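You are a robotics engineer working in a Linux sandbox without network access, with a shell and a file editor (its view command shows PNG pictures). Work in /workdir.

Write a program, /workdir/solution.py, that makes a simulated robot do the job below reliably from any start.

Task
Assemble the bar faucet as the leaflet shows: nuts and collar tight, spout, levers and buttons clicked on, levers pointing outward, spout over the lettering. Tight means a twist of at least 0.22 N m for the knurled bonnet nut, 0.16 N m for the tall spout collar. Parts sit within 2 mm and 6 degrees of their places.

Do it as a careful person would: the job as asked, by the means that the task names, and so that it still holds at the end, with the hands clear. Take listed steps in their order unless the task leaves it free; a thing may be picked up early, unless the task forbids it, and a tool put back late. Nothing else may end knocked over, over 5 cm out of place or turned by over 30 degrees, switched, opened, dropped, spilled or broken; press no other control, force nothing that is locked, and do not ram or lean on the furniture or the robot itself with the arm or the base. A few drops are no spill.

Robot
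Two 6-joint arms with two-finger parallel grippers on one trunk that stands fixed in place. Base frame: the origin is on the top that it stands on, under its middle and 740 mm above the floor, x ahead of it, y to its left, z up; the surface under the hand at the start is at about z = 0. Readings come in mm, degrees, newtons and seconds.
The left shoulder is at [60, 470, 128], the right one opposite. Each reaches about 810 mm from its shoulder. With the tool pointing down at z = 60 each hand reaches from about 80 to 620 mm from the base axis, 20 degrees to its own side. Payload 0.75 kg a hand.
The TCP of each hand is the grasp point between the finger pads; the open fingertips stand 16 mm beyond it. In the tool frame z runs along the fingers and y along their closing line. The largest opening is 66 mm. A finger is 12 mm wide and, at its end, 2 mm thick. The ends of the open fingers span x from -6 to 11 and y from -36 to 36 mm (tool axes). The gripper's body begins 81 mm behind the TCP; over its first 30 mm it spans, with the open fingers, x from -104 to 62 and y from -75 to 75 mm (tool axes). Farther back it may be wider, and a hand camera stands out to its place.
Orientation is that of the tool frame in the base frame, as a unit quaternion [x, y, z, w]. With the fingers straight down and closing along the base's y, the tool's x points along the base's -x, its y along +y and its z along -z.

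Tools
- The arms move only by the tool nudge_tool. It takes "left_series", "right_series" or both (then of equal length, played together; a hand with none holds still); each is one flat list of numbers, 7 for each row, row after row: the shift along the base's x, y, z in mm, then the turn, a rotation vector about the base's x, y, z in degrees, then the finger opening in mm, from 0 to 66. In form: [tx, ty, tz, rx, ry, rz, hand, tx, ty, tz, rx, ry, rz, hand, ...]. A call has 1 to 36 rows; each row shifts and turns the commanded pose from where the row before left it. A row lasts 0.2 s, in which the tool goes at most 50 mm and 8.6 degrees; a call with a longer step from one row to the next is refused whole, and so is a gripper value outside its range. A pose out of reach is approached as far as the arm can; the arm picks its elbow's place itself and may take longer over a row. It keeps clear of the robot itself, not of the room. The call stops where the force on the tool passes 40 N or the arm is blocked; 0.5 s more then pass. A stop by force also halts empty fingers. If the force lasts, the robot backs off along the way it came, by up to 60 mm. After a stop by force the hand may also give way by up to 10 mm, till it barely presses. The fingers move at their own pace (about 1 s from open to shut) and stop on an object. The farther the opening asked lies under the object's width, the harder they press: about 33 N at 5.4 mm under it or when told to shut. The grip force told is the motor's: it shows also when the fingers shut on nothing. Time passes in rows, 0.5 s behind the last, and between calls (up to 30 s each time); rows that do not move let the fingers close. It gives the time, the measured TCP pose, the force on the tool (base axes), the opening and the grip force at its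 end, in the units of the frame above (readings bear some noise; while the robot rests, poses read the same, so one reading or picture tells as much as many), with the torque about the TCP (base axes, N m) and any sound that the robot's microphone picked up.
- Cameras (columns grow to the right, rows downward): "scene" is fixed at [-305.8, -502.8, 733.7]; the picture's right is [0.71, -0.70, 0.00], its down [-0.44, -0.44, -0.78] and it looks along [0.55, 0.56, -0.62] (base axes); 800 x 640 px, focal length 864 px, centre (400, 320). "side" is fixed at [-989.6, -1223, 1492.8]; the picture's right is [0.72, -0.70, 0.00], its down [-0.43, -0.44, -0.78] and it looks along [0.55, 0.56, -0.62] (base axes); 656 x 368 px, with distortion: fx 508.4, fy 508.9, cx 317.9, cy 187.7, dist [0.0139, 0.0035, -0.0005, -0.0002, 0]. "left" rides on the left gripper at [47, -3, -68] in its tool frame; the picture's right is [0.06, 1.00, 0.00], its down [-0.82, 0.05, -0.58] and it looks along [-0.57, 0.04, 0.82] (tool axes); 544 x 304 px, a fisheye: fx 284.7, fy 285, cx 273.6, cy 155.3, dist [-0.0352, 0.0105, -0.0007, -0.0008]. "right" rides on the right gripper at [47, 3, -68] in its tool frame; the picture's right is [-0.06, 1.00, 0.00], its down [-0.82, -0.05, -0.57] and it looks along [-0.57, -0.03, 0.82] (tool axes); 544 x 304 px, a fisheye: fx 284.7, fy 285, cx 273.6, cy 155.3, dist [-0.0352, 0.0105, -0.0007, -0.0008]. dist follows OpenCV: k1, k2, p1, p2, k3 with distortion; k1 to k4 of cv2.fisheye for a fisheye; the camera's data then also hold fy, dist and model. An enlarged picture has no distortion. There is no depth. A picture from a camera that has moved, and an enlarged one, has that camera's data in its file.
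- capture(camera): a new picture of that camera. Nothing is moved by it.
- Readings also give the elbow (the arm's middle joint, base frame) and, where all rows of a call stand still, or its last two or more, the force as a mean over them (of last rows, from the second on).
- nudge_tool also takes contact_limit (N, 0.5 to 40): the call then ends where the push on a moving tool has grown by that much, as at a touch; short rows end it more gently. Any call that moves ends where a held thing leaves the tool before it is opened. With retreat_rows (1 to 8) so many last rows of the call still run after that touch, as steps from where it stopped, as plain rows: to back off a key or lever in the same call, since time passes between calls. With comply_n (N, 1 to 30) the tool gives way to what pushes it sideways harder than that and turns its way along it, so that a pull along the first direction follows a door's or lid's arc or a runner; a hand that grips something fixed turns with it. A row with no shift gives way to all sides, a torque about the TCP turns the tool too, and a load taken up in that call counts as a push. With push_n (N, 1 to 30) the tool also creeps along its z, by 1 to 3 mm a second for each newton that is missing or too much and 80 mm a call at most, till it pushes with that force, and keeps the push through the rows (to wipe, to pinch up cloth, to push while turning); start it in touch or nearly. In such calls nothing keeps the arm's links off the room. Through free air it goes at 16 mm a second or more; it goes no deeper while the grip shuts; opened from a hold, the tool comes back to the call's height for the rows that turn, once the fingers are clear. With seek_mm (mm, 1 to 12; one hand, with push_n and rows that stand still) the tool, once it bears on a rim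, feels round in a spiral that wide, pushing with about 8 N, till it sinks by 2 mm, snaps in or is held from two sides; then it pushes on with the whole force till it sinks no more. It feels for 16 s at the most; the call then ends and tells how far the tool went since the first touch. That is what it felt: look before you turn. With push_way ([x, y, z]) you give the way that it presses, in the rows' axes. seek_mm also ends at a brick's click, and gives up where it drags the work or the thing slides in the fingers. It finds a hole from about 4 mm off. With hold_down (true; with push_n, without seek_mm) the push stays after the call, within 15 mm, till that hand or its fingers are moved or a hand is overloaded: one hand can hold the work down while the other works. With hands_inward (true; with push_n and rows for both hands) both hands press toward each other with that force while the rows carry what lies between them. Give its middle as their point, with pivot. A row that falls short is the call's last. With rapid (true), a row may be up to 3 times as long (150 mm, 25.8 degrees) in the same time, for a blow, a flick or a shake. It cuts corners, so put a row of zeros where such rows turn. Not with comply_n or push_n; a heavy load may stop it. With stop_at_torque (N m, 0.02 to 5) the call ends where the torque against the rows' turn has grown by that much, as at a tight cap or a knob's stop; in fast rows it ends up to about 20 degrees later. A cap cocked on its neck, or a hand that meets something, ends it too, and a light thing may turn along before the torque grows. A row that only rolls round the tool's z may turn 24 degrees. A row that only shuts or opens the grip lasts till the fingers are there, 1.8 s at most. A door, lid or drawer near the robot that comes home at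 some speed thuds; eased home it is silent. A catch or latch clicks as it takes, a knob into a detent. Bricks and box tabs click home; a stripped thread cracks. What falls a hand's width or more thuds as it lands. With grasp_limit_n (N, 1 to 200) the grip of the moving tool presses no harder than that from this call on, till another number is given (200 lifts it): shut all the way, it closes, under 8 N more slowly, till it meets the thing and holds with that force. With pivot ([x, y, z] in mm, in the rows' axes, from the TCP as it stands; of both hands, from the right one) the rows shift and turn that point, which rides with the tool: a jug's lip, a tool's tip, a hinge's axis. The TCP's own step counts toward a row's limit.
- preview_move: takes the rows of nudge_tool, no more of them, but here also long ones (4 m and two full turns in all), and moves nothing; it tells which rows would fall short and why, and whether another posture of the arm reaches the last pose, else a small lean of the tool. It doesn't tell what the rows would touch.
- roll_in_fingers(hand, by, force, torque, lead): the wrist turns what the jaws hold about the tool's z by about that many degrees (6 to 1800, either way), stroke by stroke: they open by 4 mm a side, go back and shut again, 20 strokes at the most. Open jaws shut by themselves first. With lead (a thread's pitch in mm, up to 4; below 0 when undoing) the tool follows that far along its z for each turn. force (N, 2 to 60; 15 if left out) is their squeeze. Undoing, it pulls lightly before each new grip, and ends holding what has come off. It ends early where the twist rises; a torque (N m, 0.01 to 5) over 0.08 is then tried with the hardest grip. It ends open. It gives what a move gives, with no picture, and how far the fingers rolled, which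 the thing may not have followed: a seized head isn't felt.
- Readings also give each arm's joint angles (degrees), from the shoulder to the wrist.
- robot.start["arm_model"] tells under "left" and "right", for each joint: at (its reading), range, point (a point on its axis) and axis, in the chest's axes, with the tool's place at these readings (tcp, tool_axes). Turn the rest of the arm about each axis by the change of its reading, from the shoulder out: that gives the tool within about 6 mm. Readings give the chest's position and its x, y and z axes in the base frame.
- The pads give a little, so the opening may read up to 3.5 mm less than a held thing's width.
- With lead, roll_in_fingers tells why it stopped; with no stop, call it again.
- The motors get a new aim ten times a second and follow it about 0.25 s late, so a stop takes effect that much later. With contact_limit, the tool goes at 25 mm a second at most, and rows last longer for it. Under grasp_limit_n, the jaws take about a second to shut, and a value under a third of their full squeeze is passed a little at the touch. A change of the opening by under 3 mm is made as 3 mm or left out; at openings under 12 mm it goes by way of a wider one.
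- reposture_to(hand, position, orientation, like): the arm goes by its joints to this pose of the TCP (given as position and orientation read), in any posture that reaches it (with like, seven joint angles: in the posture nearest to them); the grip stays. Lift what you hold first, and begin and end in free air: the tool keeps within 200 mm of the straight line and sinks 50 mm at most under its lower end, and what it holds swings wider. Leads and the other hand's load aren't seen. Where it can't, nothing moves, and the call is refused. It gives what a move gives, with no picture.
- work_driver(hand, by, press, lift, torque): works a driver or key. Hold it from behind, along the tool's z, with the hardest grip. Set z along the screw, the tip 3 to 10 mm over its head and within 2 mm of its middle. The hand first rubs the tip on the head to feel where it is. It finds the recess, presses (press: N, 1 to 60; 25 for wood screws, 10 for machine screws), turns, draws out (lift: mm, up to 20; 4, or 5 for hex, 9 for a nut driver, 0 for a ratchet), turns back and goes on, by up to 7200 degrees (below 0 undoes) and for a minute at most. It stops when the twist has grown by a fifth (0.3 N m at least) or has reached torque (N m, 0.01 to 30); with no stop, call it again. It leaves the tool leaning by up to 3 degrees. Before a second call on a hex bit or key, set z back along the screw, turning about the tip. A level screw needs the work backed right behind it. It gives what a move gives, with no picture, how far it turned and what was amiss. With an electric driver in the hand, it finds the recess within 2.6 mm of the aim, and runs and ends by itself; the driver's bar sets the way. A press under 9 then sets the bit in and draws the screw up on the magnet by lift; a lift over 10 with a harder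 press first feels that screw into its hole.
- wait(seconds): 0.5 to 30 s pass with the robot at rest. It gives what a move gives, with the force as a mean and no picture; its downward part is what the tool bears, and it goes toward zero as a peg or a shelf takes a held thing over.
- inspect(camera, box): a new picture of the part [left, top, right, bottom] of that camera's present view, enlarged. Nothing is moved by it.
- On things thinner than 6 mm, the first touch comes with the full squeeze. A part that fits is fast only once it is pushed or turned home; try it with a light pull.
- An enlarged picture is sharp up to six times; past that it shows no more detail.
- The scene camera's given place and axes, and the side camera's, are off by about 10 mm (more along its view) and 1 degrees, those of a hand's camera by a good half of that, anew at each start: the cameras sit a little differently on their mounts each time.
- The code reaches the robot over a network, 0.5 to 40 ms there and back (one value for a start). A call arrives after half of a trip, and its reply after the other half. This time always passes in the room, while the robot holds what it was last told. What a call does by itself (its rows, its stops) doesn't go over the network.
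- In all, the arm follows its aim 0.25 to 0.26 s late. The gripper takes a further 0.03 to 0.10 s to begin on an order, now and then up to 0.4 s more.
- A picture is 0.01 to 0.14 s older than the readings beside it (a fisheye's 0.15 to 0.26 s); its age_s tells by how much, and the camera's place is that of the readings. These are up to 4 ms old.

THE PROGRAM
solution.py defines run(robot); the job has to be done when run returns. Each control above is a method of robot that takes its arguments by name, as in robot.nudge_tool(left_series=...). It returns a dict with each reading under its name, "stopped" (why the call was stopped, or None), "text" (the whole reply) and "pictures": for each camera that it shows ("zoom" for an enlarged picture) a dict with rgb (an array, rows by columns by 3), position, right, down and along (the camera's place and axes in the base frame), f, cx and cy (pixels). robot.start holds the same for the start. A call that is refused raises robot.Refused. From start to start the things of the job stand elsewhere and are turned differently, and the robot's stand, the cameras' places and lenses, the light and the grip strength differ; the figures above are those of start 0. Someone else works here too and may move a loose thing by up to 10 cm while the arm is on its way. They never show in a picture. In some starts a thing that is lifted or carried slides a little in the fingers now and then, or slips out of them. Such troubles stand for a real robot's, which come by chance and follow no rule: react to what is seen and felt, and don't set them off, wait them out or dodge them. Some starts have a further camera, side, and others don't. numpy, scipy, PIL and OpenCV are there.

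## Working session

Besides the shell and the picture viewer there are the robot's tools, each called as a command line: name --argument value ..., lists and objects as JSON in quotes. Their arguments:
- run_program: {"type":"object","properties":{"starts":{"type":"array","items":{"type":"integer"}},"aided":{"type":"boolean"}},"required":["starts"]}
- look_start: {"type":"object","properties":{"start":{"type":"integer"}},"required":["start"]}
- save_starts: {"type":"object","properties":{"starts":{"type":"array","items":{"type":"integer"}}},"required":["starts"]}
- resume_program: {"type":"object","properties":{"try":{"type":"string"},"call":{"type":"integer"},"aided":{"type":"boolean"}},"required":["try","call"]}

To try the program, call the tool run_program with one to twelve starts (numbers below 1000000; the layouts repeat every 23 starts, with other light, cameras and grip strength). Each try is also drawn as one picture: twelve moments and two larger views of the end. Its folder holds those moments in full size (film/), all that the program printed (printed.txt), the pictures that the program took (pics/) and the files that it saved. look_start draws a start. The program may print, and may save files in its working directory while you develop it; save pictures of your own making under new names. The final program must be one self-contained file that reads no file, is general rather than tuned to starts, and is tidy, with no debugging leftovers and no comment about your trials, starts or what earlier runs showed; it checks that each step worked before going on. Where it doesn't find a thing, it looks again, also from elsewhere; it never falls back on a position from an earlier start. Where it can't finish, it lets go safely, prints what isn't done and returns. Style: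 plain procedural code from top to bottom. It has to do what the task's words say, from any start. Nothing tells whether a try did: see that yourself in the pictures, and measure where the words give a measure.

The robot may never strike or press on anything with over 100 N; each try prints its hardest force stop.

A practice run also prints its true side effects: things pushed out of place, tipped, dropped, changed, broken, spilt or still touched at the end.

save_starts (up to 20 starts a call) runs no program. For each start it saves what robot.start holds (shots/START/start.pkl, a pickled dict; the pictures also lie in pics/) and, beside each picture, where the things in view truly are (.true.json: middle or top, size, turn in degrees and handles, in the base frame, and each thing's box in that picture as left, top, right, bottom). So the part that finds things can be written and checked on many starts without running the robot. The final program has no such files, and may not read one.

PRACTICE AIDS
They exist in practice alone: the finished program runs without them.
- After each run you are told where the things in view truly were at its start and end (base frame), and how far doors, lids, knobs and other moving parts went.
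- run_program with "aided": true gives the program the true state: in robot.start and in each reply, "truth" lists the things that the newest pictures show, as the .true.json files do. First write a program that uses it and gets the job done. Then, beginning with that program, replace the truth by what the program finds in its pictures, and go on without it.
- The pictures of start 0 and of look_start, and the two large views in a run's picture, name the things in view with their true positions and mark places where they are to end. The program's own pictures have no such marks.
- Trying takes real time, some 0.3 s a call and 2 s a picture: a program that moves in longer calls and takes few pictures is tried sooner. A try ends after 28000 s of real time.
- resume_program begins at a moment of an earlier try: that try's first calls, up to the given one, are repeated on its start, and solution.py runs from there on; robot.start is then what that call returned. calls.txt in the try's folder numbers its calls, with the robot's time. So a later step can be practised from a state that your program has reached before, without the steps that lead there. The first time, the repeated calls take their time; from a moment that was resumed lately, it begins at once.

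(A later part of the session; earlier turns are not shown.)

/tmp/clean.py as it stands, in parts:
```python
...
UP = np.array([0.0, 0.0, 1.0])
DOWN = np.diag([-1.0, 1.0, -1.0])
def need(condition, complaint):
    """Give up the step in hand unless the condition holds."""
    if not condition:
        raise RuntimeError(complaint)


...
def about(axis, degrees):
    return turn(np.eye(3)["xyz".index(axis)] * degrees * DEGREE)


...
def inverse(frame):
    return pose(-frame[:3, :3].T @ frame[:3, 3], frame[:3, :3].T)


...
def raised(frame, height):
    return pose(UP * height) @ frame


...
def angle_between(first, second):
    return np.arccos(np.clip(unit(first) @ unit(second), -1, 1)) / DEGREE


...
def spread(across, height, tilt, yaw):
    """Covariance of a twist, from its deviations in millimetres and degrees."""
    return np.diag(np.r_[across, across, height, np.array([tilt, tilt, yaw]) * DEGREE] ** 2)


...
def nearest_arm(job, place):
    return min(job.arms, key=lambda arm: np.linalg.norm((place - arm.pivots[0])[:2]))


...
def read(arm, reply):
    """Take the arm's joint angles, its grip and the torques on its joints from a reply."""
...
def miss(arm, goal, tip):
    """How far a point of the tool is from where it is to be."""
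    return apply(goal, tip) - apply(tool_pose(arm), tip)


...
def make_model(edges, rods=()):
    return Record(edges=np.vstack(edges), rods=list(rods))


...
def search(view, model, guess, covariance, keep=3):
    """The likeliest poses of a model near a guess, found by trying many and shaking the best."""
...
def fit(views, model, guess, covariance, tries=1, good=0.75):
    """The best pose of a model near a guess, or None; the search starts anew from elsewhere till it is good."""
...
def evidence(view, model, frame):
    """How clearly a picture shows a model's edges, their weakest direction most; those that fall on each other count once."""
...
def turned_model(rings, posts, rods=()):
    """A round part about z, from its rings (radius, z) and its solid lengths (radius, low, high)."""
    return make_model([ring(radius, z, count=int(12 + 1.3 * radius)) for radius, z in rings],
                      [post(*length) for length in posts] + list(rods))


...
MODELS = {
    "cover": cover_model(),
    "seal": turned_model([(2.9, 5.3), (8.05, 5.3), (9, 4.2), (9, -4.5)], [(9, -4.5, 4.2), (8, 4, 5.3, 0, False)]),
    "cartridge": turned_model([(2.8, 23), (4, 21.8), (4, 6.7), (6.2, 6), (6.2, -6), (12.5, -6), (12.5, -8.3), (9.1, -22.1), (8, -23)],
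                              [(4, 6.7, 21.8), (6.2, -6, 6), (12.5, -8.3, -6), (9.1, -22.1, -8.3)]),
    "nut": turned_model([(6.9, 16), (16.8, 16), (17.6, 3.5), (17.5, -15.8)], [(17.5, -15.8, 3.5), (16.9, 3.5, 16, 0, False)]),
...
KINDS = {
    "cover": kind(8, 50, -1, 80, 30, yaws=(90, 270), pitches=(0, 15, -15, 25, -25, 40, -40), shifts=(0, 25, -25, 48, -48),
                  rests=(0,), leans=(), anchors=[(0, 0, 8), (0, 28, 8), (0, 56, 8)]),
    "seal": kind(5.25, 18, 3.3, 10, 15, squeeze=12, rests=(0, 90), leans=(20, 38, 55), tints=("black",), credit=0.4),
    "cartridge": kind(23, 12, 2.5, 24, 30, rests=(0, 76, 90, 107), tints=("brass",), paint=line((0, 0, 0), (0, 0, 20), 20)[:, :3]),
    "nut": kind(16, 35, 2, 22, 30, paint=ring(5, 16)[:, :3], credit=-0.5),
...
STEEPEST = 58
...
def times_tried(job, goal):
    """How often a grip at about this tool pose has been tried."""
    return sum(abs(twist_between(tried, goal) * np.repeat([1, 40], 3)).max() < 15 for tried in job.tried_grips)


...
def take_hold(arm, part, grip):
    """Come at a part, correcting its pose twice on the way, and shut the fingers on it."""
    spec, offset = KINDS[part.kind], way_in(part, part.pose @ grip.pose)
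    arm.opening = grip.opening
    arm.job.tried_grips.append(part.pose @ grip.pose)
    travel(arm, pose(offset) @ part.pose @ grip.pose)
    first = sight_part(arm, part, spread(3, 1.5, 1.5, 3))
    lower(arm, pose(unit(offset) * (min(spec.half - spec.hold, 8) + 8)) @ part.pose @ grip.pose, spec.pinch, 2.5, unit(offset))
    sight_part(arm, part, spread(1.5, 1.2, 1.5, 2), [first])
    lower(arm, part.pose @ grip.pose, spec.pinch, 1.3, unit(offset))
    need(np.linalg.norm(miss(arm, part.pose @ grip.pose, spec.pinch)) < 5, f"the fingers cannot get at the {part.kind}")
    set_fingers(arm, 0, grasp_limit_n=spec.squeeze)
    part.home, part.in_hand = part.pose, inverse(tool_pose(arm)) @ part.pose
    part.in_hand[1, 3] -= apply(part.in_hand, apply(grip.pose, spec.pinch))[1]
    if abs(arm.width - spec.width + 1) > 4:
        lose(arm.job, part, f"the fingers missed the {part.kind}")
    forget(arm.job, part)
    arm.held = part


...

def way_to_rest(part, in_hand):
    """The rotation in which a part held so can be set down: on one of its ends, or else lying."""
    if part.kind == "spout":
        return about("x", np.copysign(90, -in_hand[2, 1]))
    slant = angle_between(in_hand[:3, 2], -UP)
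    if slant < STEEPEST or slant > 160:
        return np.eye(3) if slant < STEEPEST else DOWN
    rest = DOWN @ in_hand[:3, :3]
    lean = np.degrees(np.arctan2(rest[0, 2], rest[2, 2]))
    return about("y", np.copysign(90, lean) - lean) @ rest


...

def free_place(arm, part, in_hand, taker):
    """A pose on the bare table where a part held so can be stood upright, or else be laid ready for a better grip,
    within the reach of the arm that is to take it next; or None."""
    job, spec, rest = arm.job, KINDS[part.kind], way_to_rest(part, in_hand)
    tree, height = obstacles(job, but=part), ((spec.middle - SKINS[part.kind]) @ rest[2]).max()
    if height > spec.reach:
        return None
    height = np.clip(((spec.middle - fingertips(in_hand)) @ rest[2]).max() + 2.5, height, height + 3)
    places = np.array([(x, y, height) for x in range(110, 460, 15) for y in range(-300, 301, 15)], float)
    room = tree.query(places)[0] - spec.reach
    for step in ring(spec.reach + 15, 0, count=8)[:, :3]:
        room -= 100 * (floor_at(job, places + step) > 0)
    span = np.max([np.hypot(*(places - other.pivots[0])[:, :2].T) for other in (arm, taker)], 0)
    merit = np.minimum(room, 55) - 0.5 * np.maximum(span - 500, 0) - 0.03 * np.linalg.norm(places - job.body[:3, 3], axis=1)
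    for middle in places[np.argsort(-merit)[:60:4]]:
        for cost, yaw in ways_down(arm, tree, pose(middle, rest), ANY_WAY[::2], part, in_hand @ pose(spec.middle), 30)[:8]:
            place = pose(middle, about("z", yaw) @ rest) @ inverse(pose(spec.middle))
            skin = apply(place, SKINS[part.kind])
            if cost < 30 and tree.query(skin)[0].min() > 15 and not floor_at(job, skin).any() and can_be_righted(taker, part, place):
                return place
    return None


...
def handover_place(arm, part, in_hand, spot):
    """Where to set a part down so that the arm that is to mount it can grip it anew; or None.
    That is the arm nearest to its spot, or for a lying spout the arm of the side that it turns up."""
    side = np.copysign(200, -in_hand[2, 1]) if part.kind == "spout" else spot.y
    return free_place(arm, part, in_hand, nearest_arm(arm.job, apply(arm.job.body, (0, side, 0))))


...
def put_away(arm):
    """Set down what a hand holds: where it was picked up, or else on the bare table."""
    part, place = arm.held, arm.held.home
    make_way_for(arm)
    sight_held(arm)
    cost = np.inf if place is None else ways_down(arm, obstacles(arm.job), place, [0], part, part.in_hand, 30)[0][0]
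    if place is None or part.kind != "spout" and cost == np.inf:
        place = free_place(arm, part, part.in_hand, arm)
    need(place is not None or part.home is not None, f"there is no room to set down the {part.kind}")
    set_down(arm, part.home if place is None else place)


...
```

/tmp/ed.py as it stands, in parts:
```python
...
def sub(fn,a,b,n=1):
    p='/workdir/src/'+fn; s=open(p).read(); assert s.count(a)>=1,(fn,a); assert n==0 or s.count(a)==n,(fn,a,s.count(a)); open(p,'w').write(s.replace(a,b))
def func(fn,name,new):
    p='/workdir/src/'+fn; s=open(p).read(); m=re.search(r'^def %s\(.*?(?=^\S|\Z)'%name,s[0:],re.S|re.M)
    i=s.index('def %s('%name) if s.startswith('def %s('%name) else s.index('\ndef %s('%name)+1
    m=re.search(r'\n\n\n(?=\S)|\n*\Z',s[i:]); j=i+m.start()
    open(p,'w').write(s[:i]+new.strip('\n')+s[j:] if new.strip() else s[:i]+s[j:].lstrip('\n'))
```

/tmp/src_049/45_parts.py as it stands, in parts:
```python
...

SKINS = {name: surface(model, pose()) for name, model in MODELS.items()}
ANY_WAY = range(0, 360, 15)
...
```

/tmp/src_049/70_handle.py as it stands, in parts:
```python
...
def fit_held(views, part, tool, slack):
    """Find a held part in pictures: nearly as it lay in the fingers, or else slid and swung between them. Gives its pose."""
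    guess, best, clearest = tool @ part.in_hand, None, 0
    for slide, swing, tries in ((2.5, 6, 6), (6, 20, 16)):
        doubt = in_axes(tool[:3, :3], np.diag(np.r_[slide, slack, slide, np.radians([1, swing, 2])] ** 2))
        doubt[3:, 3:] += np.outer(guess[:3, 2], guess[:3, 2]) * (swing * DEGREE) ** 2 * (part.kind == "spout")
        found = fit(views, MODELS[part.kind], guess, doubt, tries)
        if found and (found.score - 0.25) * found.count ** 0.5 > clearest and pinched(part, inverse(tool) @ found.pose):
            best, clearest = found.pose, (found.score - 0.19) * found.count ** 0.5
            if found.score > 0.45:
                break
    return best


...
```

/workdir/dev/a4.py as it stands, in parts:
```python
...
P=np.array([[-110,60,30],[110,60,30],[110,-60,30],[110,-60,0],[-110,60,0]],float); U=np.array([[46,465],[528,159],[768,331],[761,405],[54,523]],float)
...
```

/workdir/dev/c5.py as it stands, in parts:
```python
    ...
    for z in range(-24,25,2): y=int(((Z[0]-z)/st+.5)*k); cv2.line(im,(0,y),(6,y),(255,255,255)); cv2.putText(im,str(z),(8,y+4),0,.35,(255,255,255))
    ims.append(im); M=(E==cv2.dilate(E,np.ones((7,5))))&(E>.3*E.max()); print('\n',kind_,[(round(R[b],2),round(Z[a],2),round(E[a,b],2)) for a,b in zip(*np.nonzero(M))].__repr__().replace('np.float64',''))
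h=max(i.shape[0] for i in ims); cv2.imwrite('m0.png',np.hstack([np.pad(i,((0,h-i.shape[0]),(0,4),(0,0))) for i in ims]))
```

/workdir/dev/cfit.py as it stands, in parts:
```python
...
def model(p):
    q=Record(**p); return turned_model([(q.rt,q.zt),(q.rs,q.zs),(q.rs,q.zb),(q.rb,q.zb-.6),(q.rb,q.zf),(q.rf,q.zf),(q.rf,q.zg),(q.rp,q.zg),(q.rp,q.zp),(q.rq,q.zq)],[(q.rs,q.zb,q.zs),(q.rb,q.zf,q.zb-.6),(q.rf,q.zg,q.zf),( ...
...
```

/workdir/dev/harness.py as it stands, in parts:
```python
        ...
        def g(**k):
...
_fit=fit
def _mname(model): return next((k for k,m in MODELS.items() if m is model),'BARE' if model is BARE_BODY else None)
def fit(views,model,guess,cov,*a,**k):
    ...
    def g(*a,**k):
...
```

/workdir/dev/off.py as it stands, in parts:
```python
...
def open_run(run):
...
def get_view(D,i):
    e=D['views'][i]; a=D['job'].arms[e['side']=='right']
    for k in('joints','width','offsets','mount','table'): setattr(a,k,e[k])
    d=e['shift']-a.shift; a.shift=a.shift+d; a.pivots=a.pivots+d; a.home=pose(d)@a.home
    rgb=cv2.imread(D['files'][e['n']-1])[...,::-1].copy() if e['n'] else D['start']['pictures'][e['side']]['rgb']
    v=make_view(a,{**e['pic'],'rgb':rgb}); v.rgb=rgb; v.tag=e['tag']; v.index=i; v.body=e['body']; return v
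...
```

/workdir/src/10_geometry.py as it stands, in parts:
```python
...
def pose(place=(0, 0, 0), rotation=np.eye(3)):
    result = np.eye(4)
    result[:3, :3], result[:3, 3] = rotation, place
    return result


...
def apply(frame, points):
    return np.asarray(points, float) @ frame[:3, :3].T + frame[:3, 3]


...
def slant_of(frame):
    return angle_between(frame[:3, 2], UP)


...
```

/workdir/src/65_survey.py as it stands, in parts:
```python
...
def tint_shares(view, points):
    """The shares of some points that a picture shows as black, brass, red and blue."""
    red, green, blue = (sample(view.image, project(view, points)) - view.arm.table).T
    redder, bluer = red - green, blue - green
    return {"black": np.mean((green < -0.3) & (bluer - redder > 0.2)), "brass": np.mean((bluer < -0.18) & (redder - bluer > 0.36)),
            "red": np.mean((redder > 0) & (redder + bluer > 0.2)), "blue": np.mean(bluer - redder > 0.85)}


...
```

```bash
cd /workdir; cat > /tmp/b5.py <<'E'
exec(open('dev/off.py').read())
from multiprocessing import Pool
A=MODELS['button']; B=turned_model([(6.8,5.8),(8,4.7),(8,-4.7),(6.8,-5.8)],[(8,-4.7,4.7),(6.8,-5.8,5.8,0,False)])
def one(run):
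    D=open_run(run); out=[]; best={}
    for f in D['fits']:
        if f.get('name')=='button' and f['found'] and ('identify' in f['tag'] or 'sight_part' in f['tag']) and slant_of(f['found'].pose)<10 and f['found'].score>0.45:
            i=f['views'][-1]
            if i not in best or f['found'].merit>best[i]['found'].merit: best[i]=f
    for i,f in best.items():
        v=get_view(D,i); g=fit([v],B,f['guess'],f['cov'],3)
        p=f['found'].pose[:3,3]; sh=tint_shares(v,apply(f['found'].pose,KINDS['button'].paint))
        if g and max(sh['red'],sh['blue'])>.4: out.append((run,i,'identify' in f['tag'],evidence(v,A,f['found'].pose),evidence(v,B,g.pose),f['found'].score,g.score,p[2],g.pose[2,3],np.linalg.norm(p-v.pose[:3,3])))
    return out
runs=[os.path.basename(p) for p in sorted(glob.glob('runs/04[89]_*'))]
with Pool(2) as P: R=sum(P.map(one,runs),[])
for ident in (True,False):
    a=np.array([r[3:] for r in R if r[2]==ident]); print('identify' if ident else 'sight',len(a))
    for q in (2,10,25,50,75,90): print(q,np.percentile(a,q,axis=0))
a=np.array([r[3:] for r in R if r[2]]); print((a[:,0]>1.7).sum(),(a[:,1]>1.7).sum(),((a[:,0]>1.7)&(a[:,1]<1.7)).sum(), (a[:,0]>2.2).sum(),(a[:,1]>2.2).sum())
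E
time python /tmp/b5.py
cat > /tmp/b6.py <<'E'
import re,glob,numpy as np,collections
J=collections.defaultdict(list)
for f in sorted(glob.glob('runs/04[489]_start*/log.txt')):
    cur=None
    for l in open(f):
        m=re.search(r' take_hold (left|right) \((\w*) (\w+)',l)
        if m: cur=[]; J[m[3]].append((f[5:17],cur)); continue
        m=re.search(r'sight_held True \[(.*?)\]',l)
        if m and cur is not None: cur.append(np.array(m[1].split(),float))
for k,v in J.items():
    d=[(r,np.diff(np.array(c),axis=0)) for r,c in v if len(c)>1]
    big=[(r,x.round(1)) for r,dd in d for x in dd if abs(x[0])>0.55 and x[0]*x[2]<0]
    print(k,len(d),'jumps along sight',len(big),[(r[-3:],x[0],x[2]) for r,x in big[:8]])
E
python /tmp/b6.py | sed 's/np.float64//g'
```

```text
identify 150
2 [  1.13   0.48   0.45   0.31   4.69   4.81 148.54]
10 [  1.45   0.73   0.51   0.37   5.13   5.21 149.68]
25 [  2.2    1.64   0.68   0.54  13.93  14.   151.99]
50 [  2.41   1.88   0.72   0.59  14.3   14.4  156.37]
75 [  2.52   2.22   0.74   0.65  14.63  14.72 325.82]
90 [  2.61   2.41   0.76   0.7   15.11  15.15 337.27]
sight 126
2 [ 2.02  1.52  0.64  0.53  4.06  4.15 91.24]
10 [ 2.19  1.65  0.67  0.55  4.66  4.92 97.4 ]
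25 [  2.32   1.78   0.7    0.58  12.39  12.4  104.9 ]
50 [  2.4    1.96   0.71   0.61  14.61  14.58 115.33]
75 [  2.49   2.15   0.73   0.64  15.22  15.18 131.64]
90 [  2.62   2.3    0.76   0.68  16.31  16.27 135.9 ]
133 106 27 113 40
cover 29 jumps along sight 0 []
seal 102 jumps along sight 2 [('234', (-0.9), (2.3)), ('346', (-1.9), (3.9))]
cartridge 79 jumps along sight 6 [('243', (0.7), (-0.9)), ('345', (-0.6), (1.3)), ('346', (-0.7), (1.6)), ('348', (-0.6), (1.1)), ('358', (0.7), (-0.9)), ('358', (-0.7), (1.4))]
nut 69 jumps along sight 0 []
collar 52 jumps along sight 2 [('234', (0.8), (-0.8)), ('341', (-0.9), (0.9))]
lever 60 jumps along sight 2 [('352', (-1.1), (1.6)), ('353', (2.5), (-1.0))]
button 80 jumps along sight 14 [('234', (-0.8), (1.7)), ('248', (-0.8), (2.3)), ('340', (-0.8), (2.3)), ('342', (-0.9), (2.0)), ('342', (-0.8), (1.8)), ('343', (-0.7), (1.6)), ('347', (1.1), (-2.2)), ('348', (-1.0), (2.4))]
spout 0 jumps along sight 0 []
real	0m17.551s
user	0m31.109s
sys	0m1.806s
```

```bash
cd /workdir; python - <<'E'
import sys; sys.path.insert(0,'dev')
from ed import *
sub('45_parts.py','''SKINS = {''','''# From as near as the fingers, a button's chamfers show as well.
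HELD_MODELS = {**MODELS, "button": turned_model([(6.8, 5.8), (8, 4.7), (8, -4.7), (6.8, -5.8)],
                                                [(8, -4.7, 4.7), (6.8, -5.8, 5.8, 0, False)])}
SKINS = {''')
sub('70_handle.py','found = fit(views, MODELS[part.kind], guess, doubt, tries)','found = fit(views, HELD_MODELS[part.kind], guess, doubt, tries)')
sub('../dev/harness.py',"next((k for k,m in MODELS.items() if m is model),","next((k for k,m in [*MODELS.items(),*HELD_MODELS.items()] if m is model),")
E
./lg 049_start361 560 720 170 | uniq -f 2 | grep -v "regain_body\|free_hand\|fit asm" | head -90
```

```text
#573 v215 -> stroke True turned 1119
#576 v215 check <nut -1> right
#577 v216 -> sight_body [271.2 -38.1 71.9] tilt 0 yaw -5
#578 v217 -> check_part [-0. -51. -2.3] tilt 0 yaw -30
#578 v217 carry_out <collar 0>
#578 v217 -> plan_for plan right cost -1 slant 105 place [125. -60. 17.4] tilt 90 yaw 30 cpu 1.0
#578 v217 examine right ( collar [172.4 -390. 30.2] tilt 90 yaw -93 m2.8)
#580 v218 -> identify at [172.4 -390. ] ( collar [170.4 -390.9 28.2] tilt 91 yaw -93 m3.4) cpu 1.0
#585 v222 fit collar 0.58 n165 moved [0.1 0.1 0.5 0. 0.9 -0.1]
#585 v222 -> examine ( collar [170.3 -390.8 28.3] tilt 90 yaw -93 m3.4) cpu 3.3
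#585 v222 -> plan_for plan right cost -1 slant 105 place [125. -60. 17.4] tilt 90 yaw 30
#585 v222 take_hold right ( collar [170.3 -390.8 28.3] tilt 90 yaw -93 m3.4) grip [-1.9 12.3 -5.1] sl105 open 55
#587 v223 fit collar 0.58 n153 moved [0.2 0.4 0.1 0. 0.5 0.2]
#591 v224 fit collar 0.58 n145 moved [-0.2 -0. -0.2 0. 0.1 -0. ]
#592 v224 !! right hand out of reach, approached as far as the arm can: row 1 (row 1: the arm would meet the robot's body; short by 4.0 mm and 0.0 degrees)
#593 v224 !! right hand out of reach, approached as far as the arm can: row 1 (row 1: the arm would meet the robot's body; short by 3.0 mm and 0.0 degrees)
#595 v224 !! right hand out of reach, approached as far as the arm can: row 1 (row 1: the arm would meet the robot's body; short by 4.0 mm and 0.0 degrees)
#596 v224 !! right hand out of reach, approached as far as the arm can: row 1 (row 1: the arm would meet the robot's body; short by 3.0 mm and 0.0 degrees)
#598 v224 !! right hand out of reach, approached as far as the arm can: row 1 (row 1: the arm would meet the robot's body; short by 4.0 mm and 0.0 degrees)
#600 v224 !! right hand out of reach, approached as far as the arm can: row 1 (row 1: the arm would meet the robot's body; short by 3.0 mm and 0.0 degrees)
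#601 v224 TROUBLE the fingers cannot get at the collar @ carry_out/fetch/take_hold
#601 v224 recover <collar 0>
#607 v226 carry_out <collar 0>
#607 v226 -> plan_for plan right cost -1 slant 105 place [125. -60. 17.4] tilt 90 yaw 30
#607 v226 examine right ( collar [170.4 -390.5 28.3] tilt 90 yaw -93 m3.4)
#610 v227 -> identify at [170.4 -390.5] ( collar [169.7 -390.6 28.7] tilt 90 yaw -93 m3.1) cpu 1.0
#616 v231 fit collar 0.57 n161 moved [0.4 -0.1 -0.2 -0. -0.1 -0.1]
#616 v231 -> examine ( collar [169.9 -390.7 27.8] tilt 90 yaw -93 m3.1) cpu 3.5
#616 v231 -> plan_for plan right cost -1 slant 105 place [125. -60. 17.4] tilt 90 yaw 30
#616 v231 take_hold right ( collar [169.9 -390.7 27.8] tilt 90 yaw -93 m3.1) grip [-1.9 12.3 -5.1] sl105 open 55
#618 v232 fit collar 0.60 n153 moved [0.4 0.4 0.5 0. 0.5 -0. ]
#622 v233 fit collar 0.60 n144 moved [-0.1 -0.1 0.1 0. 0.1 0.1]
#623 v233 !! right hand out of reach, approached as far as the arm can: row 2 (row 2: the arm would meet the robot's body; short by 3.0 mm and 0.0 degrees)
#624 v233 !! right hand out of reach, approached as far as the arm can: row 1 (row 1: the arm would meet the robot's body; short by 5.0 mm and 0.0 degrees)
#625 v233 !! right hand out of reach, approached as far as the arm can: row 1 (row 1: the arm would meet the robot's body; short by 4.0 mm and 0.0 degrees)
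#627 v233 !! right hand out of reach, approached as far as the arm can: row 1 (row 1: the arm would meet the robot's body; short by 5.0 mm and 0.0 degrees)
#629 v233 !! right hand out of reach, approached as far as the arm can: row 1 (row 1: the arm would meet the robot's body; short by 4.0 mm and 0.0 degrees)
#632 v233 TROUBLE the fingers cannot get at the collar @ carry_out/fetch/take_hold
#632 v233 recover <collar 0>
#638 v235 carry_out <collar 0>
#638 v235 -> plan_for plan right cost -1 slant 105 place [125. -60. 17.4] tilt 90 yaw 30 cpu 1.0
#638 v235 examine right ( collar [170.4 -390.3 28.5] tilt 90 yaw -93 m3.1)
#641 v236 -> identify at [170.4 -390.3] ( collar [169.7 -390.5 29. ] tilt 90 yaw -93 m3.1) cpu 1.1
#648 v241 fit collar 0.56 n161 moved [0.6 -0.3 -0.7 -0. -0.2 0. ]
#648 v241 -> examine ( collar [170. -390.7 27.5] tilt 90 yaw -93 m3.1) cpu 4.4
#648 v241 -> plan_for plan right cost -1 slant 105 place [125. -60. 17.4] tilt 90 yaw 30
#648 v241 take_hold right ( collar [170. -390.7 27.5] tilt 90 yaw -93 m3.1) grip [-1.9 12.3 -5.1] sl105 open 44
#650 v242 fit collar 0.60 n153 moved [0.3 0.1 0.7 0. 0.9 -0.1]
#654 v243 fit collar 0.60 n144 moved [-0.1 0.1 -0. 0. 0.1 0.1]
#656 v243 !! right hand out of reach, approached as far as the arm can: row 1 (row 1: the arm would meet the robot's body; short by 5.0 mm and 1.0 degrees)
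#657 v243 !! right hand out of reach, approached as far as the arm can: row 1 (row 1: the arm would meet the robot's body; short by 5.0 mm and 0.0 degrees)
#660 v243 !! right hand out of reach, approached as far as the arm can: row 1 (row 1: the arm would meet the robot's body; short by 4.0 mm and 0.0 degrees)
#661 v243 !! right hand out of reach, approached as far as the arm can: row 1 (row 1: the arm would meet the robot's body; short by 5.0 mm and 0.0 degrees)
#664 v243 !! right hand out of reach, approached as far as the arm can: row 1 (row 1: the arm would meet the robot's body; short by 4.0 mm and 0.0 degrees)
#664 v243 TROUBLE the fingers cannot get at the collar @ carry_out/fetch/take_hold
#664 v243 recover <collar 0>
#670 v245 carry_out <collar 0>
#670 v245 -> plan_for plan right cost -1 slant 105 place [125. -60. 17.4] tilt 90 yaw 30 cpu 1.2
#670 v245 examine right ( collar [170.3 -390.6 28.3] tilt 90 yaw -93 m3.1)
#673 v246 -> identify at [170.3 -390.6] ( collar [169.8 -390.7 28.3] tilt 90 yaw -93 m3.1) cpu 1.1
#679 v250 fit collar 0.57 n161 moved [0.7 -0. -0. -0. -0.2 -0. ]
#679 v250 -> examine ( collar [170.1 -390.8 27.4] tilt 91 yaw -93 m3.1) cpu 3.5
#679 v250 -> plan_for plan right cost -1 slant 105 place [125. -60. 17.4] tilt 90 yaw 30
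#679 v250 take_hold right ( collar [170.1 -390.8 27.4] tilt 91 yaw -93 m3.1) grip [-1.9 12.3 -5.1] sl105 open 44
#681 v251 fit collar 0.60 n153 moved [0.3 0.4 1. 0.1 1. -0.1]
#685 v252 fit collar 0.60 n145 moved [0. -0.2 -0.1 0. 0.1 0.1]
#688 v252 !! right hand out of reach, approached as far as the arm can: row 1 (row 1: the arm would meet the robot's body; short by 3.0 mm and 0.0 degrees)
#689 v252 !! right hand out of reach, approached as far as the arm can: row 2 (row 2: the arm would meet the robot's body; short by 3.0 mm and 0.0 degrees)
#690 v252 !! right hand out of reach, approached as far as the arm can: row 1 (row 1: the arm would meet the robot's body; short by 3.0 mm and 0.0 degrees)
#693 v252 !! right hand out of reach, approached as far as the arm can: row 1 (row 1: the arm would meet the robot's body; short by 5.0 mm and 0.0 degrees)
#695 v252 !! right hand out of reach, approached as far as the arm can: row 1 (row 1: the arm would meet the robot's body; short by 4.0 mm and 0.0 degrees)
#696 v252 -> take_hold w 33.6 tq [-0.5 -2. -0.9 0.1 0.2 0.1]
#698 v253 fit collar 0.56 n119 moved [-0.7 -0.1 -0.3 0. -0.1 0.3]
#698 v253 -> sight_held True [-1.5 0.2 18. ] z [-9.6 0.1 2.6]
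#698 v253 set_down right [125. -60. 17.4] tilt 90 yaw 30
#701 v254 fit collar 0.63 n118 moved [0.1 -0.1 -0.3 0.5 0.3 0. ]
#701 v254 -> sight_held True [-1.5 0.2 18.3] z [-9.6 0.1 2.7]
#707 v254 -> plan_for plan right cost 84 slant 45 place False
#707 v254 examine right ( collar [124.7 -59.9 17.4] tilt 90 yaw 30 m3.1)
#709 v255 -> identify at [124.7 -59.9] ( collar [122.2 -61.3 17.9] tilt 90 yaw 30 m3.7)
#711 v257 -> examine ( collar [122.2 -61.3 17.9] tilt 90 yaw 30 m3.7) cpu 2.1
#711 v257 -> plan_for plan right cost 82 slant 45 place False
#711 v257 take_hold right ( collar [122.2 -61.3 17.9] tilt 90 yaw 30 m3.7) grip [0. 10.8 16.2] sl45 open 55
#714 v258 fit collar 0.41 n115 moved [0.2 0.2 0.1 0.1 0. -0.2]
#718 v259 fit collar 0.43 n126 moved [0.2 -0.8 0.2 0.2 0.1 -0.1]
```

```bash
cd /workdir; ./lg 049_start355 222 270 170 | uniq -f 2| head -40; grep -n "fit seal\|sight_held\|take_hold\|sink\|check_seal\|set_down" runs/048_start346/log.txt | sed 's/  */ /g' | cut -c1-130 | awk -F'#' '{split($2,a," "); if(a[1]>190&&a[1]<330) print}' | grep -B4 -A8 -- "moved.*[ -]3\.[5-9]\|moved.*[ -]4\.[0-9]" | head -40
```

```text
#223 v127 -> bring_over [0.6 50.3 6. ] tilt 0 yaw 30 cpu 1.9
#224 v127 -> sink True [-0.6 50.6 2.2] tilt 0 yaw 30 w 16.6 tq [-0. -1.9 -1.6 0.1 0.3 0.1]
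#226 v127 check <seal 1> left
#227 v128 fit asm 0.64 n351 moved [-0. 0.1 0. -0. 0.1 -0. ]
#227 v128 -> sight_body [301.6 4.7 72.3] tilt 0 yaw 7
#228 v129 -> check_seal [0. 50.8 -21. ] tilt 0 yaw 30
#228 v129 carry_out <seal 0>
#228 v129 -> plan_for plan left cost 19 slant 0 place False cpu 3.2
#228 v129 examine left ( seal [453.3 61.3 4. ] tilt 0 yaw 0 m2.8)
#230 v130 -> identify at [453.3 61.3] ( seal [453.2 62.5 4.8] tilt 0 yaw -0 m2.8) cpu 1.0
#232 v132 -> examine ( seal [453.2 62.5 4.8] tilt 0 yaw -0 m2.8) cpu 2.1
#232 v132 -> plan_for plan left cost 19 slant 0 place False cpu 2.5
#232 v132 take_hold left ( seal [453.2 62.5 4.8] tilt 0 yaw -0 m2.8) grip [-0. -3.3 15.3] sl0 open 38
#234 v133 fit seal 0.70 n73 moved [-0. -0.3 -0.1 0.1 0.1 0. ]
#238 v134 fit seal 0.49 n73 moved [0.1 0.1 0.1 -0.1 -0.3 -0. ]
#241 v134 -> take_hold w 16.6 tq [-0.5 -2.1 -0.3 -0. -0. 0. ]
#243 v135 fit seal 0.50 n50 moved [-0.2 -0.3 -0.2 0.7 -0.2 0. ]
#243 v135 -> sight_held True [2.7 -0.2 12.1] z [-0.1 -0. -10. ]
#245 v136 fit asm 0.63 n205 moved [0.1 0.3 -0.2 -0. -0.2 -0. ]
#245 v136 -> sight_body [301.7 5. 72.1] tilt 0 yaw 7
#246 v137 fit seal 0.42 n48 moved [-0.1 -0. 0.4 7.3 2.8 -0. ]
#246 v137 fit seal 0.41 n49 moved [-0.1 0.1 0.5 6.4 2.5 0. ]
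#246 v137 -> sight_held True [2.7 -0.3 11.8] z [-1.4 -0. -9.9]
#246 v137 recover <seal 0>
#246 v137 free_hand left
#247 v137 free_hand right
#247 v137 regain_body right
#251 v139 fit asm 0.70 n535 moved [-0.5 -0.5 0.1 -0. -0. 0.1]
#251 v139 put_away left
#253 v140 fit seal 0.43 n51 moved [0.1 0. -0.4 0.3 -5. -0. ]
#253 v140 fit seal 0.45 n51 moved [0.1 -0. -0.5 0.5 -5. -0.1]
#253 v140 -> sight_held True [2.7 -0.3 12.2] z [-0.6 -0.1 -10. ]
#253 v140 set_down left [170. 0. 5.6] tilt 0 yaw 30
#255 v141 fit seal 0.44 n50 moved [-0.1 0.3 0.2 -3.2 -1.4 -0. ]
#255 v141 fit seal 0.45 n51 moved [-0.1 0.2 0.2 -2.6 -1. -0. ]
#255 v141 -> sight_held True [2.9 -0.2 12. ] z [0. -0. -10.]
#262 v141 carry_out <seal 0>
#262 v141 -> plan_for plan right cost 14 slant 0 place False cpu 3.0
#262 v141 examine right ( seal [171. 0.5 5.6] tilt 0 yaw 30 m2.8)
#265 v142 -> identify at [171. 0.5] ( seal [171.6 1.7 5. ] tilt 0 yaw 30 m2.5) cpu 1.0
193:#283 v155 fit seal 0.55 n66 moved [ 0. 0.8 -0.2 0.5 -0.2 -0.6]
194:#286 v155 -> take_hold w 16.8 tq [-0.3 -2.9 -1. 0.1 -0.2 0. ] cpu 0.3
196:#288 v156 fit seal 0.50 n49 moved [ 0. -3.1 1.7 6.6 0.6 -0.5]
197:#288 v156 -> sight_held True [ 1.3 0.2 11.5] z [ 3.8 0.1 -9.3] cpu 0.2
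202:#291 v158 fit seal 0.57 n53 moved [-0.1 0.3 -4.3 -3.6 -1.9 0.4]
203:#291 v158 -> sight_held True [-0.6 0.1 15.4] z [ 3.1 -0. -9.5] cpu 0.2
204:#294 v159 fit seal 0.54 n53 moved [ 0. -0. -0. -0.7 -0.4 0.1]
205:#294 v159 -> sight_held True [-0.5 0.1 15.5] z [ 3. -0. -9.5] cpu 0.2
207:#299 v159 -> sink True [ -0.1 -50.6 0.5] tilt 0 yaw 30 w 16.8 tq [ 0.1 1.9 -1.8 0. 0.4 0. ] cpu 0.0
212:#303 v161 -> check_seal [ 0. -50.8 -21. ] tilt 0 yaw 30 cpu 0.0
225:#311 v167 take_hold left ( cartridge [317.3 310. 33.4] tilt 0 yaw 0 m2.4) grip [ 2.9 -1.7 14.5] sl0 open 32
228:#320 v169 -> take_hold w 10.9 tq [ 0.5 -2. -1.1 -0. 0. 0. ] cpu 0.2
231:#322 v170 -> sight_held True [ 2.6 0.2 15.7] z [ -0. 0.1 -10. ] cpu 0.2
```

```bash
cd /workdir; python - <<'E'
import sys; sys.path.insert(0,'dev')
from ed import *
func('70_handle.py','way_to_rest','''def ways_to_rest(part, in_hand):
    """The rotations in which a part held so can be set down, the best first: upright, lying, upside down."""
    if part.kind == "spout":
        return [about("x", np.copysign(90, -in_hand[2, 1]))]
    slant, rest = angle_between(in_hand[:3, 2], -UP), DOWN @ in_hand[:3, :3]
    lean = np.degrees(np.arctan2(rest[0, 2], rest[2, 2]))
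    lying = about("y", np.copysign(90, lean) - lean) @ rest
    return [way for way, fits in ((np.eye(3), slant < STEEPEST), (lying, 30 < slant < 160), (DOWN, slant > 180 - STEEPEST)) if fits]
''')
sub('70_handle.py','''def free_place(arm, part, in_hand, taker):
    """A pose on the bare table where a part held so can be stood upright, or else be laid ready for a better grip,
    within the reach of the arm that is to take it next; or None."""
    job, spec, rest = arm.job, KINDS[part.kind], way_to_rest(part, in_hand)
''','''def free_place(arm, part, in_hand, rest, taker):
    """A pose on the bare table where a part held so can be set down to rest so, ready for the arm that is to take it next; or None."""
    job, spec = arm.job, KINDS[part.kind]
''')
sub('70_handle.py','''    return free_place(arm, part, in_hand, nearest_arm(arm.job, apply(arm.job.body, (0, side, 0))))''',
'''    return free_place(arm, part, in_hand, ways_to_rest(part, in_hand)[0], nearest_arm(arm.job, apply(arm.job.body, (0, side, 0))))''')
sub('90_run.py','''        place = free_place(arm, part, part.in_hand, arm)
''','''        places = (free_place(arm, part, part.in_hand, rest, arm) for rest in ways_to_rest(part, part.in_hand))
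        place = next((found for found in places if found is not None), None)
''')
sub('70_handle.py','''    need(np.linalg.norm(miss(arm, part.pose @ grip.pose, spec.pinch)) < 5, f"the fingers cannot get at the {part.kind}")
''','''    leeway = 5 + 1.5 * max(times_tried(arm.job, part.pose @ grip.pose) - 1, 0)
    need(np.linalg.norm(miss(arm, part.pose @ grip.pose, spec.pinch)) < leeway, f"the fingers cannot get at the {part.kind}")
''')
E
cat src/*.py > /tmp/clean.py; python dev/lint.py /tmp/clean.py; grep -n "force on" runs/049_start3{54,61}/log.txt | cut -c1-150; cat /tmp/a4.py | head -40
cat > /tmp/b7.py <<'E'
exec(open('dev/off.py').read())
from multiprocessing import Pool
def one(a):
    run,groups=a; D=open_run(run); out=[]
    for idx in groups:
        views=[]; 
        for i in idx:
            fs=[f for f in D['fits'] if f['views'][-1]==i]; assert 'check_part' in fs[0]['tag'],(run,i,fs[0]['tag'])
            v=get_view(D,i); body=v.body; seat=inverse(body)@fs[0]['guess']; v.pose=inverse(body)@v.pose; views.append(v); model=fs[0]['model']
            B=HELD_MODELS['button']; mB=make_model([B.edges],B.rods+model.rods[1:])
            s='%s v%d'%(run[-3:],i)
            for m in (model,mB):
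                t=time.time(); lv=fit(views,m,seat,spread(0.7,2,1,4),4,0.5); c=fit(views,m,raised(seat,2),spread(1,1.5,40,4),30,0.7)
                z=c.pose[:3,2]*np.sign(c.pose[2,2])
                s+=' | lvl %.2f cock %.2f tilt %3.0f az %4.0f %s'%(lv.score,c.score,angle_between(z,UP),np.degrees(np.arctan2(z[1],z[0])),(c.pose[:3,3]-seat[:3,3]).round(1))
            out.append(s+' %.1fs'%(time.time()-t))
        out.append('')
    return out
jobs=[('049_start352',[(351,353,355),(361,363),(369,371),(374,),(377,)]),('048_start342',[(323,325,327),(333,335),(346,),(349,)]),('049_start358',[(315,317,319),(327,),(299,)]),('049_start360',[(291,293,295),(303,),(319,)]),('049_start362',[(375,377,379),(387,),(358,)])]
with Pool(2) as P: print('\n'.join(sum(P.map(one,jobs),[])))
E
time python /tmp/b7.py
```

```text
unused top {'run'}
attrs never read {None}
long lines []
runs/049_start354/log.txt:583:#831 v291     !! heard: snap | stopped in row 5 (right hand): the force on the tool passed its limit at 40 N (the readin
runs/049_start361/log.txt:625:#891 v300     !! heard: snap | stopped in row 6 (right hand): the force on the tool passed its limit at 40 N (the readin
exec(open('dev/off.py').read())
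from multiprocessing import Pool
D=open_run('046_start323')
def one(a):
    kind,tilt,place,yaw=a
    w=[w for w in D['world'] if w['tag'].endswith('carry_out') and w['tag'].startswith(kind[:4])][0]
    job=set_world(D,w['call']); job.loose=list(w['loose']); job.steps=w['steps']; spot=[s for s in job.steps if not s.done][0]
    R=about('z',yaw)@about('x' if kind=='lever' else 'y',tilt); h=-(SKINS[kind]@R[2]).min()
    part=make_part(kind,pose((*place,h+floor_at(job,np.array([[*place,0.]]))[0]),R)); 
    old=[p for p in job.loose if p.kind==kind][0]; job.loose=[p for p in job.loose if p is not old]+[part]; out=[]
    for _ in range(5):
        plan=plan_for(part,spot,job.arms)
        if not plan: out.append('X'); break
        out.append('%s%d'%(plan.arm.side[0],plan.grip.slant))
        if plan.place is None: out.append('ok'); break
        part.pose=plan.place
    return '>'.join(out)
print(os.cpu_count())
cases=[('seal',90),('button',90),('button',180),('nut',180),('lever',90)]
args=[(k,t,p,y) for k,t in cases for p in ((190,0),(200,150)) for y in (0,90,180,270)]
with Pool(2) as P: res=P.map(one,args,1)
for i,c in enumerate(cases): print(c,res[8*i:8*i+8])
352 v351 | lvl 0.47 cock 0.80 tilt  35 az  -99 [0.4 1.7 2.3] | lvl 0.35 cock 0.76 tilt  35 az  -99 [0.4 1.8 2.2] 0.1s
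352 v353 | lvl 0.38 cock 0.67 tilt  35 az  -97 [0.2 1.7 2.5] | lvl 0.28 cock 0.61 tilt  35 az  -97 [0.2 1.7 2.6] 1.7s
352 v355 | lvl 0.36 cock 0.63 tilt  35 az  -98 [0.2 1.7 2.7] | lvl 0.26 cock 0.59 tilt  36 az  -98 [0.2 1.8 2.7] 2.0s

352 v361 | lvl 0.39 cock 0.53 tilt  21 az  127 [0.5 0.9 1.3] | lvl 0.25 cock 0.62 tilt  89 az   71 [-0.3  0.3  2.9] 1.0s
352 v363 | lvl 0.35 cock 0.43 tilt  26 az -111 [-0.3  0.5  0. ] | lvl 0.21 cock 0.62 tilt  90 az -109 [-0.1  0.4  2.9] 1.4s

352 v369 | lvl 0.40 cock 0.51 tilt  33 az  123 [-0.5  0.4  2.5] | lvl 0.27 cock 0.62 tilt  43 az   30 [-0.6  0.2  1.4] 1.0s
352 v371 | lvl 0.35 cock 0.60 tilt  87 az -113 [0.4 0.1 1.7] | lvl 0.22 cock 0.66 tilt  36 az   25 [-0.4 -0.4  1.2] 1.5s

352 v374 | lvl 0.40 cock 0.77 tilt  82 az -113 [ 0.1 -0.4  1.1] | lvl 0.28 cock 0.54 tilt  74 az -127 [ 0.3 -1.   1.3] 1.0s

352 v377 | lvl 0.43 cock 0.54 tilt  19 az  -92 [-0.7 -0.4  1.9] | lvl 0.27 cock 0.58 tilt  90 az   66 [ 0.  -0.1  3.3] 1.0s

342 v323 | lvl 0.38 cock 0.60 tilt  43 az   77 [-0.2 -1.2  2.1] | lvl 0.25 cock 0.73 tilt  73 az -127 [ 0.1 -1.2  0.9] 0.7s
342 v325 | lvl 0.30 cock 0.58 tilt  45 az   78 [-0.3 -1.7  2.8] | lvl 0.23 cock 0.64 tilt  46 az   78 [-0.3 -1.8  2.7] 1.3s
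342 v327 | lvl 0.30 cock 0.53 tilt  44 az   78 [-0.3 -1.6  2.9] | lvl 0.18 cock 0.63 tilt  46 az   78 [-0.3 -1.8  2.7] 2.0s

342 v333 | lvl 0.34 cock 0.70 tilt  45 az   78 [-0.2 -1.8  2.6] | lvl 0.31 cock 0.63 tilt  45 az   77 [-0.2 -1.8  2.5] 1.1s
342 v335 | lvl 0.32 cock 0.53 tilt  44 az   77 [-0.4 -1.6  3.1] | lvl 0.20 cock 0.60 tilt  45 az   77 [-0.3 -1.8  2.9] 1.5s

342 v346 | lvl 0.40 cock 0.61 tilt  28 az   74 [-0.3 -1.   2.5] | lvl 0.26 cock 0.60 tilt  28 az   74 [-0.3 -1.1  2.7] 1.0s

342 v349 | lvl 0.73 cock 0.73 tilt   2 az   26 [-0.2 -0.5  1. ] | lvl 0.59 cock 0.67 tilt  44 az  -14 [-0.4 -0.6  1.4] 0.9s

358 v315 | lvl 0.33 cock 0.70 tilt  26 az  -39 [-0.7 -0.   2.6] | lvl 0.21 cock 0.52 tilt  26 az  -39 [-0.6  0.   2.5] 1.0s
358 v317 | lvl 0.29 cock 0.62 tilt  25 az  -39 [-0.5  0.1  1.9] | lvl 0.21 cock 0.70 tilt  56 az -150 [-0.2  0.2  1.6] 0.4s
358 v319 | lvl 0.28 cock 0.60 tilt  25 az  -39 [-0.5  0.2  2. ] | lvl 0.19 cock 0.46 tilt  25 az  -39 [-0.5  0.2  2.1] 2.0s

358 v327 | lvl 0.68 cock 0.69 tilt   3 az   -5 [0.1 0.1 1. ] | lvl 0.50 cock 0.52 tilt   2 az    1 [0.1 0.1 0.7] 1.0s

358 v299 | lvl 0.74 cock 0.70 tilt   3 az  -38 [-0.1  0.2  1.1] | lvl 0.57 cock 0.57 tilt   2 az  -47 [-0.   0.2  1. ] 0.8s

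360 v291 | lvl 0.29 cock 0.75 tilt  25 az  159 [ 0.5 -0.2  0.8] | lvl 0.27 cock 0.56 tilt  25 az  159 [ 0.6 -0.2  0.8] 1.1s
360 v293 | lvl 0.35 cock 0.72 tilt  26 az  158 [ 0.5 -0.4  1.3] | lvl 0.27 cock 0.56 tilt  25 az  158 [ 0.5 -0.4  1.3] 1.4s
360 v295 | lvl 0.31 cock 0.71 tilt  25 az  157 [ 0.5 -0.4  1.3] | lvl 0.21 cock 0.53 tilt  25 az  158 [ 0.5 -0.4  1.4] 2.0s

360 v303 | lvl 0.75 cock 0.79 tilt   4 az  -89 [-0.1  0.5  1.1] | lvl 0.72 cock 0.73 tilt   3 az  -95 [-0.1  0.4  0.7] 0.0s

360 v319 | lvl 0.71 cock 0.68 tilt   2 az   74 [ 0.3 -0.6  1.4] | lvl 0.58 cock 0.77 tilt  62 az  -64 [-0.1 -0.6  1.5] 0.3s

362 v375 | lvl 0.54 cock 0.86 tilt  22 az -108 [0.3 0.6 1.8] | lvl 0.43 cock 0.80 tilt  22 az -110 [0.3 0.7 1.8] 0.1s
362 v377 | lvl 0.42 cock 0.75 tilt  25 az -109 [0.3 0.7 2.3] | lvl 0.32 cock 0.71 tilt  25 az -109 [0.3 0.7 2.3] 0.2s
362 v379 | lvl 0.43 cock 0.75 tilt  24 az -108 [0.2 0.7 2.3] | lvl 0.35 cock 0.71 tilt  24 az -109 [0.2 0.7 2.3] 0.2s

362 v387 | lvl 0.77 cock 0.79 tilt   3 az  102 [ 0.2 -0.5  1.7] | lvl 0.55 cock 0.57 tilt   2 az  109 [ 0.2 -0.5  1.5] 0.9s

362 v358 | lvl 0.77 cock 0.81 tilt  36 az  116 [ 0.9 -1.9  2.2] | lvl 0.69 cock 0.70 tilt   1 az  -84 [-0.2  0.3  1. ] 0.4s

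real	0m28.309s
user	0m53.900s
sys	0m0.263s
```

```bash
cd /workdir && cat src/*.py > solution.py && python dev/lint.py solution.py && wc -l solution.py && cp -r src /tmp/src_050 && python -c "import ast;ast.parse(open('solution.py').read())"
```

```text
unused top {'run'}
attrs never read {None}
long lines []
2186 solution.py
```

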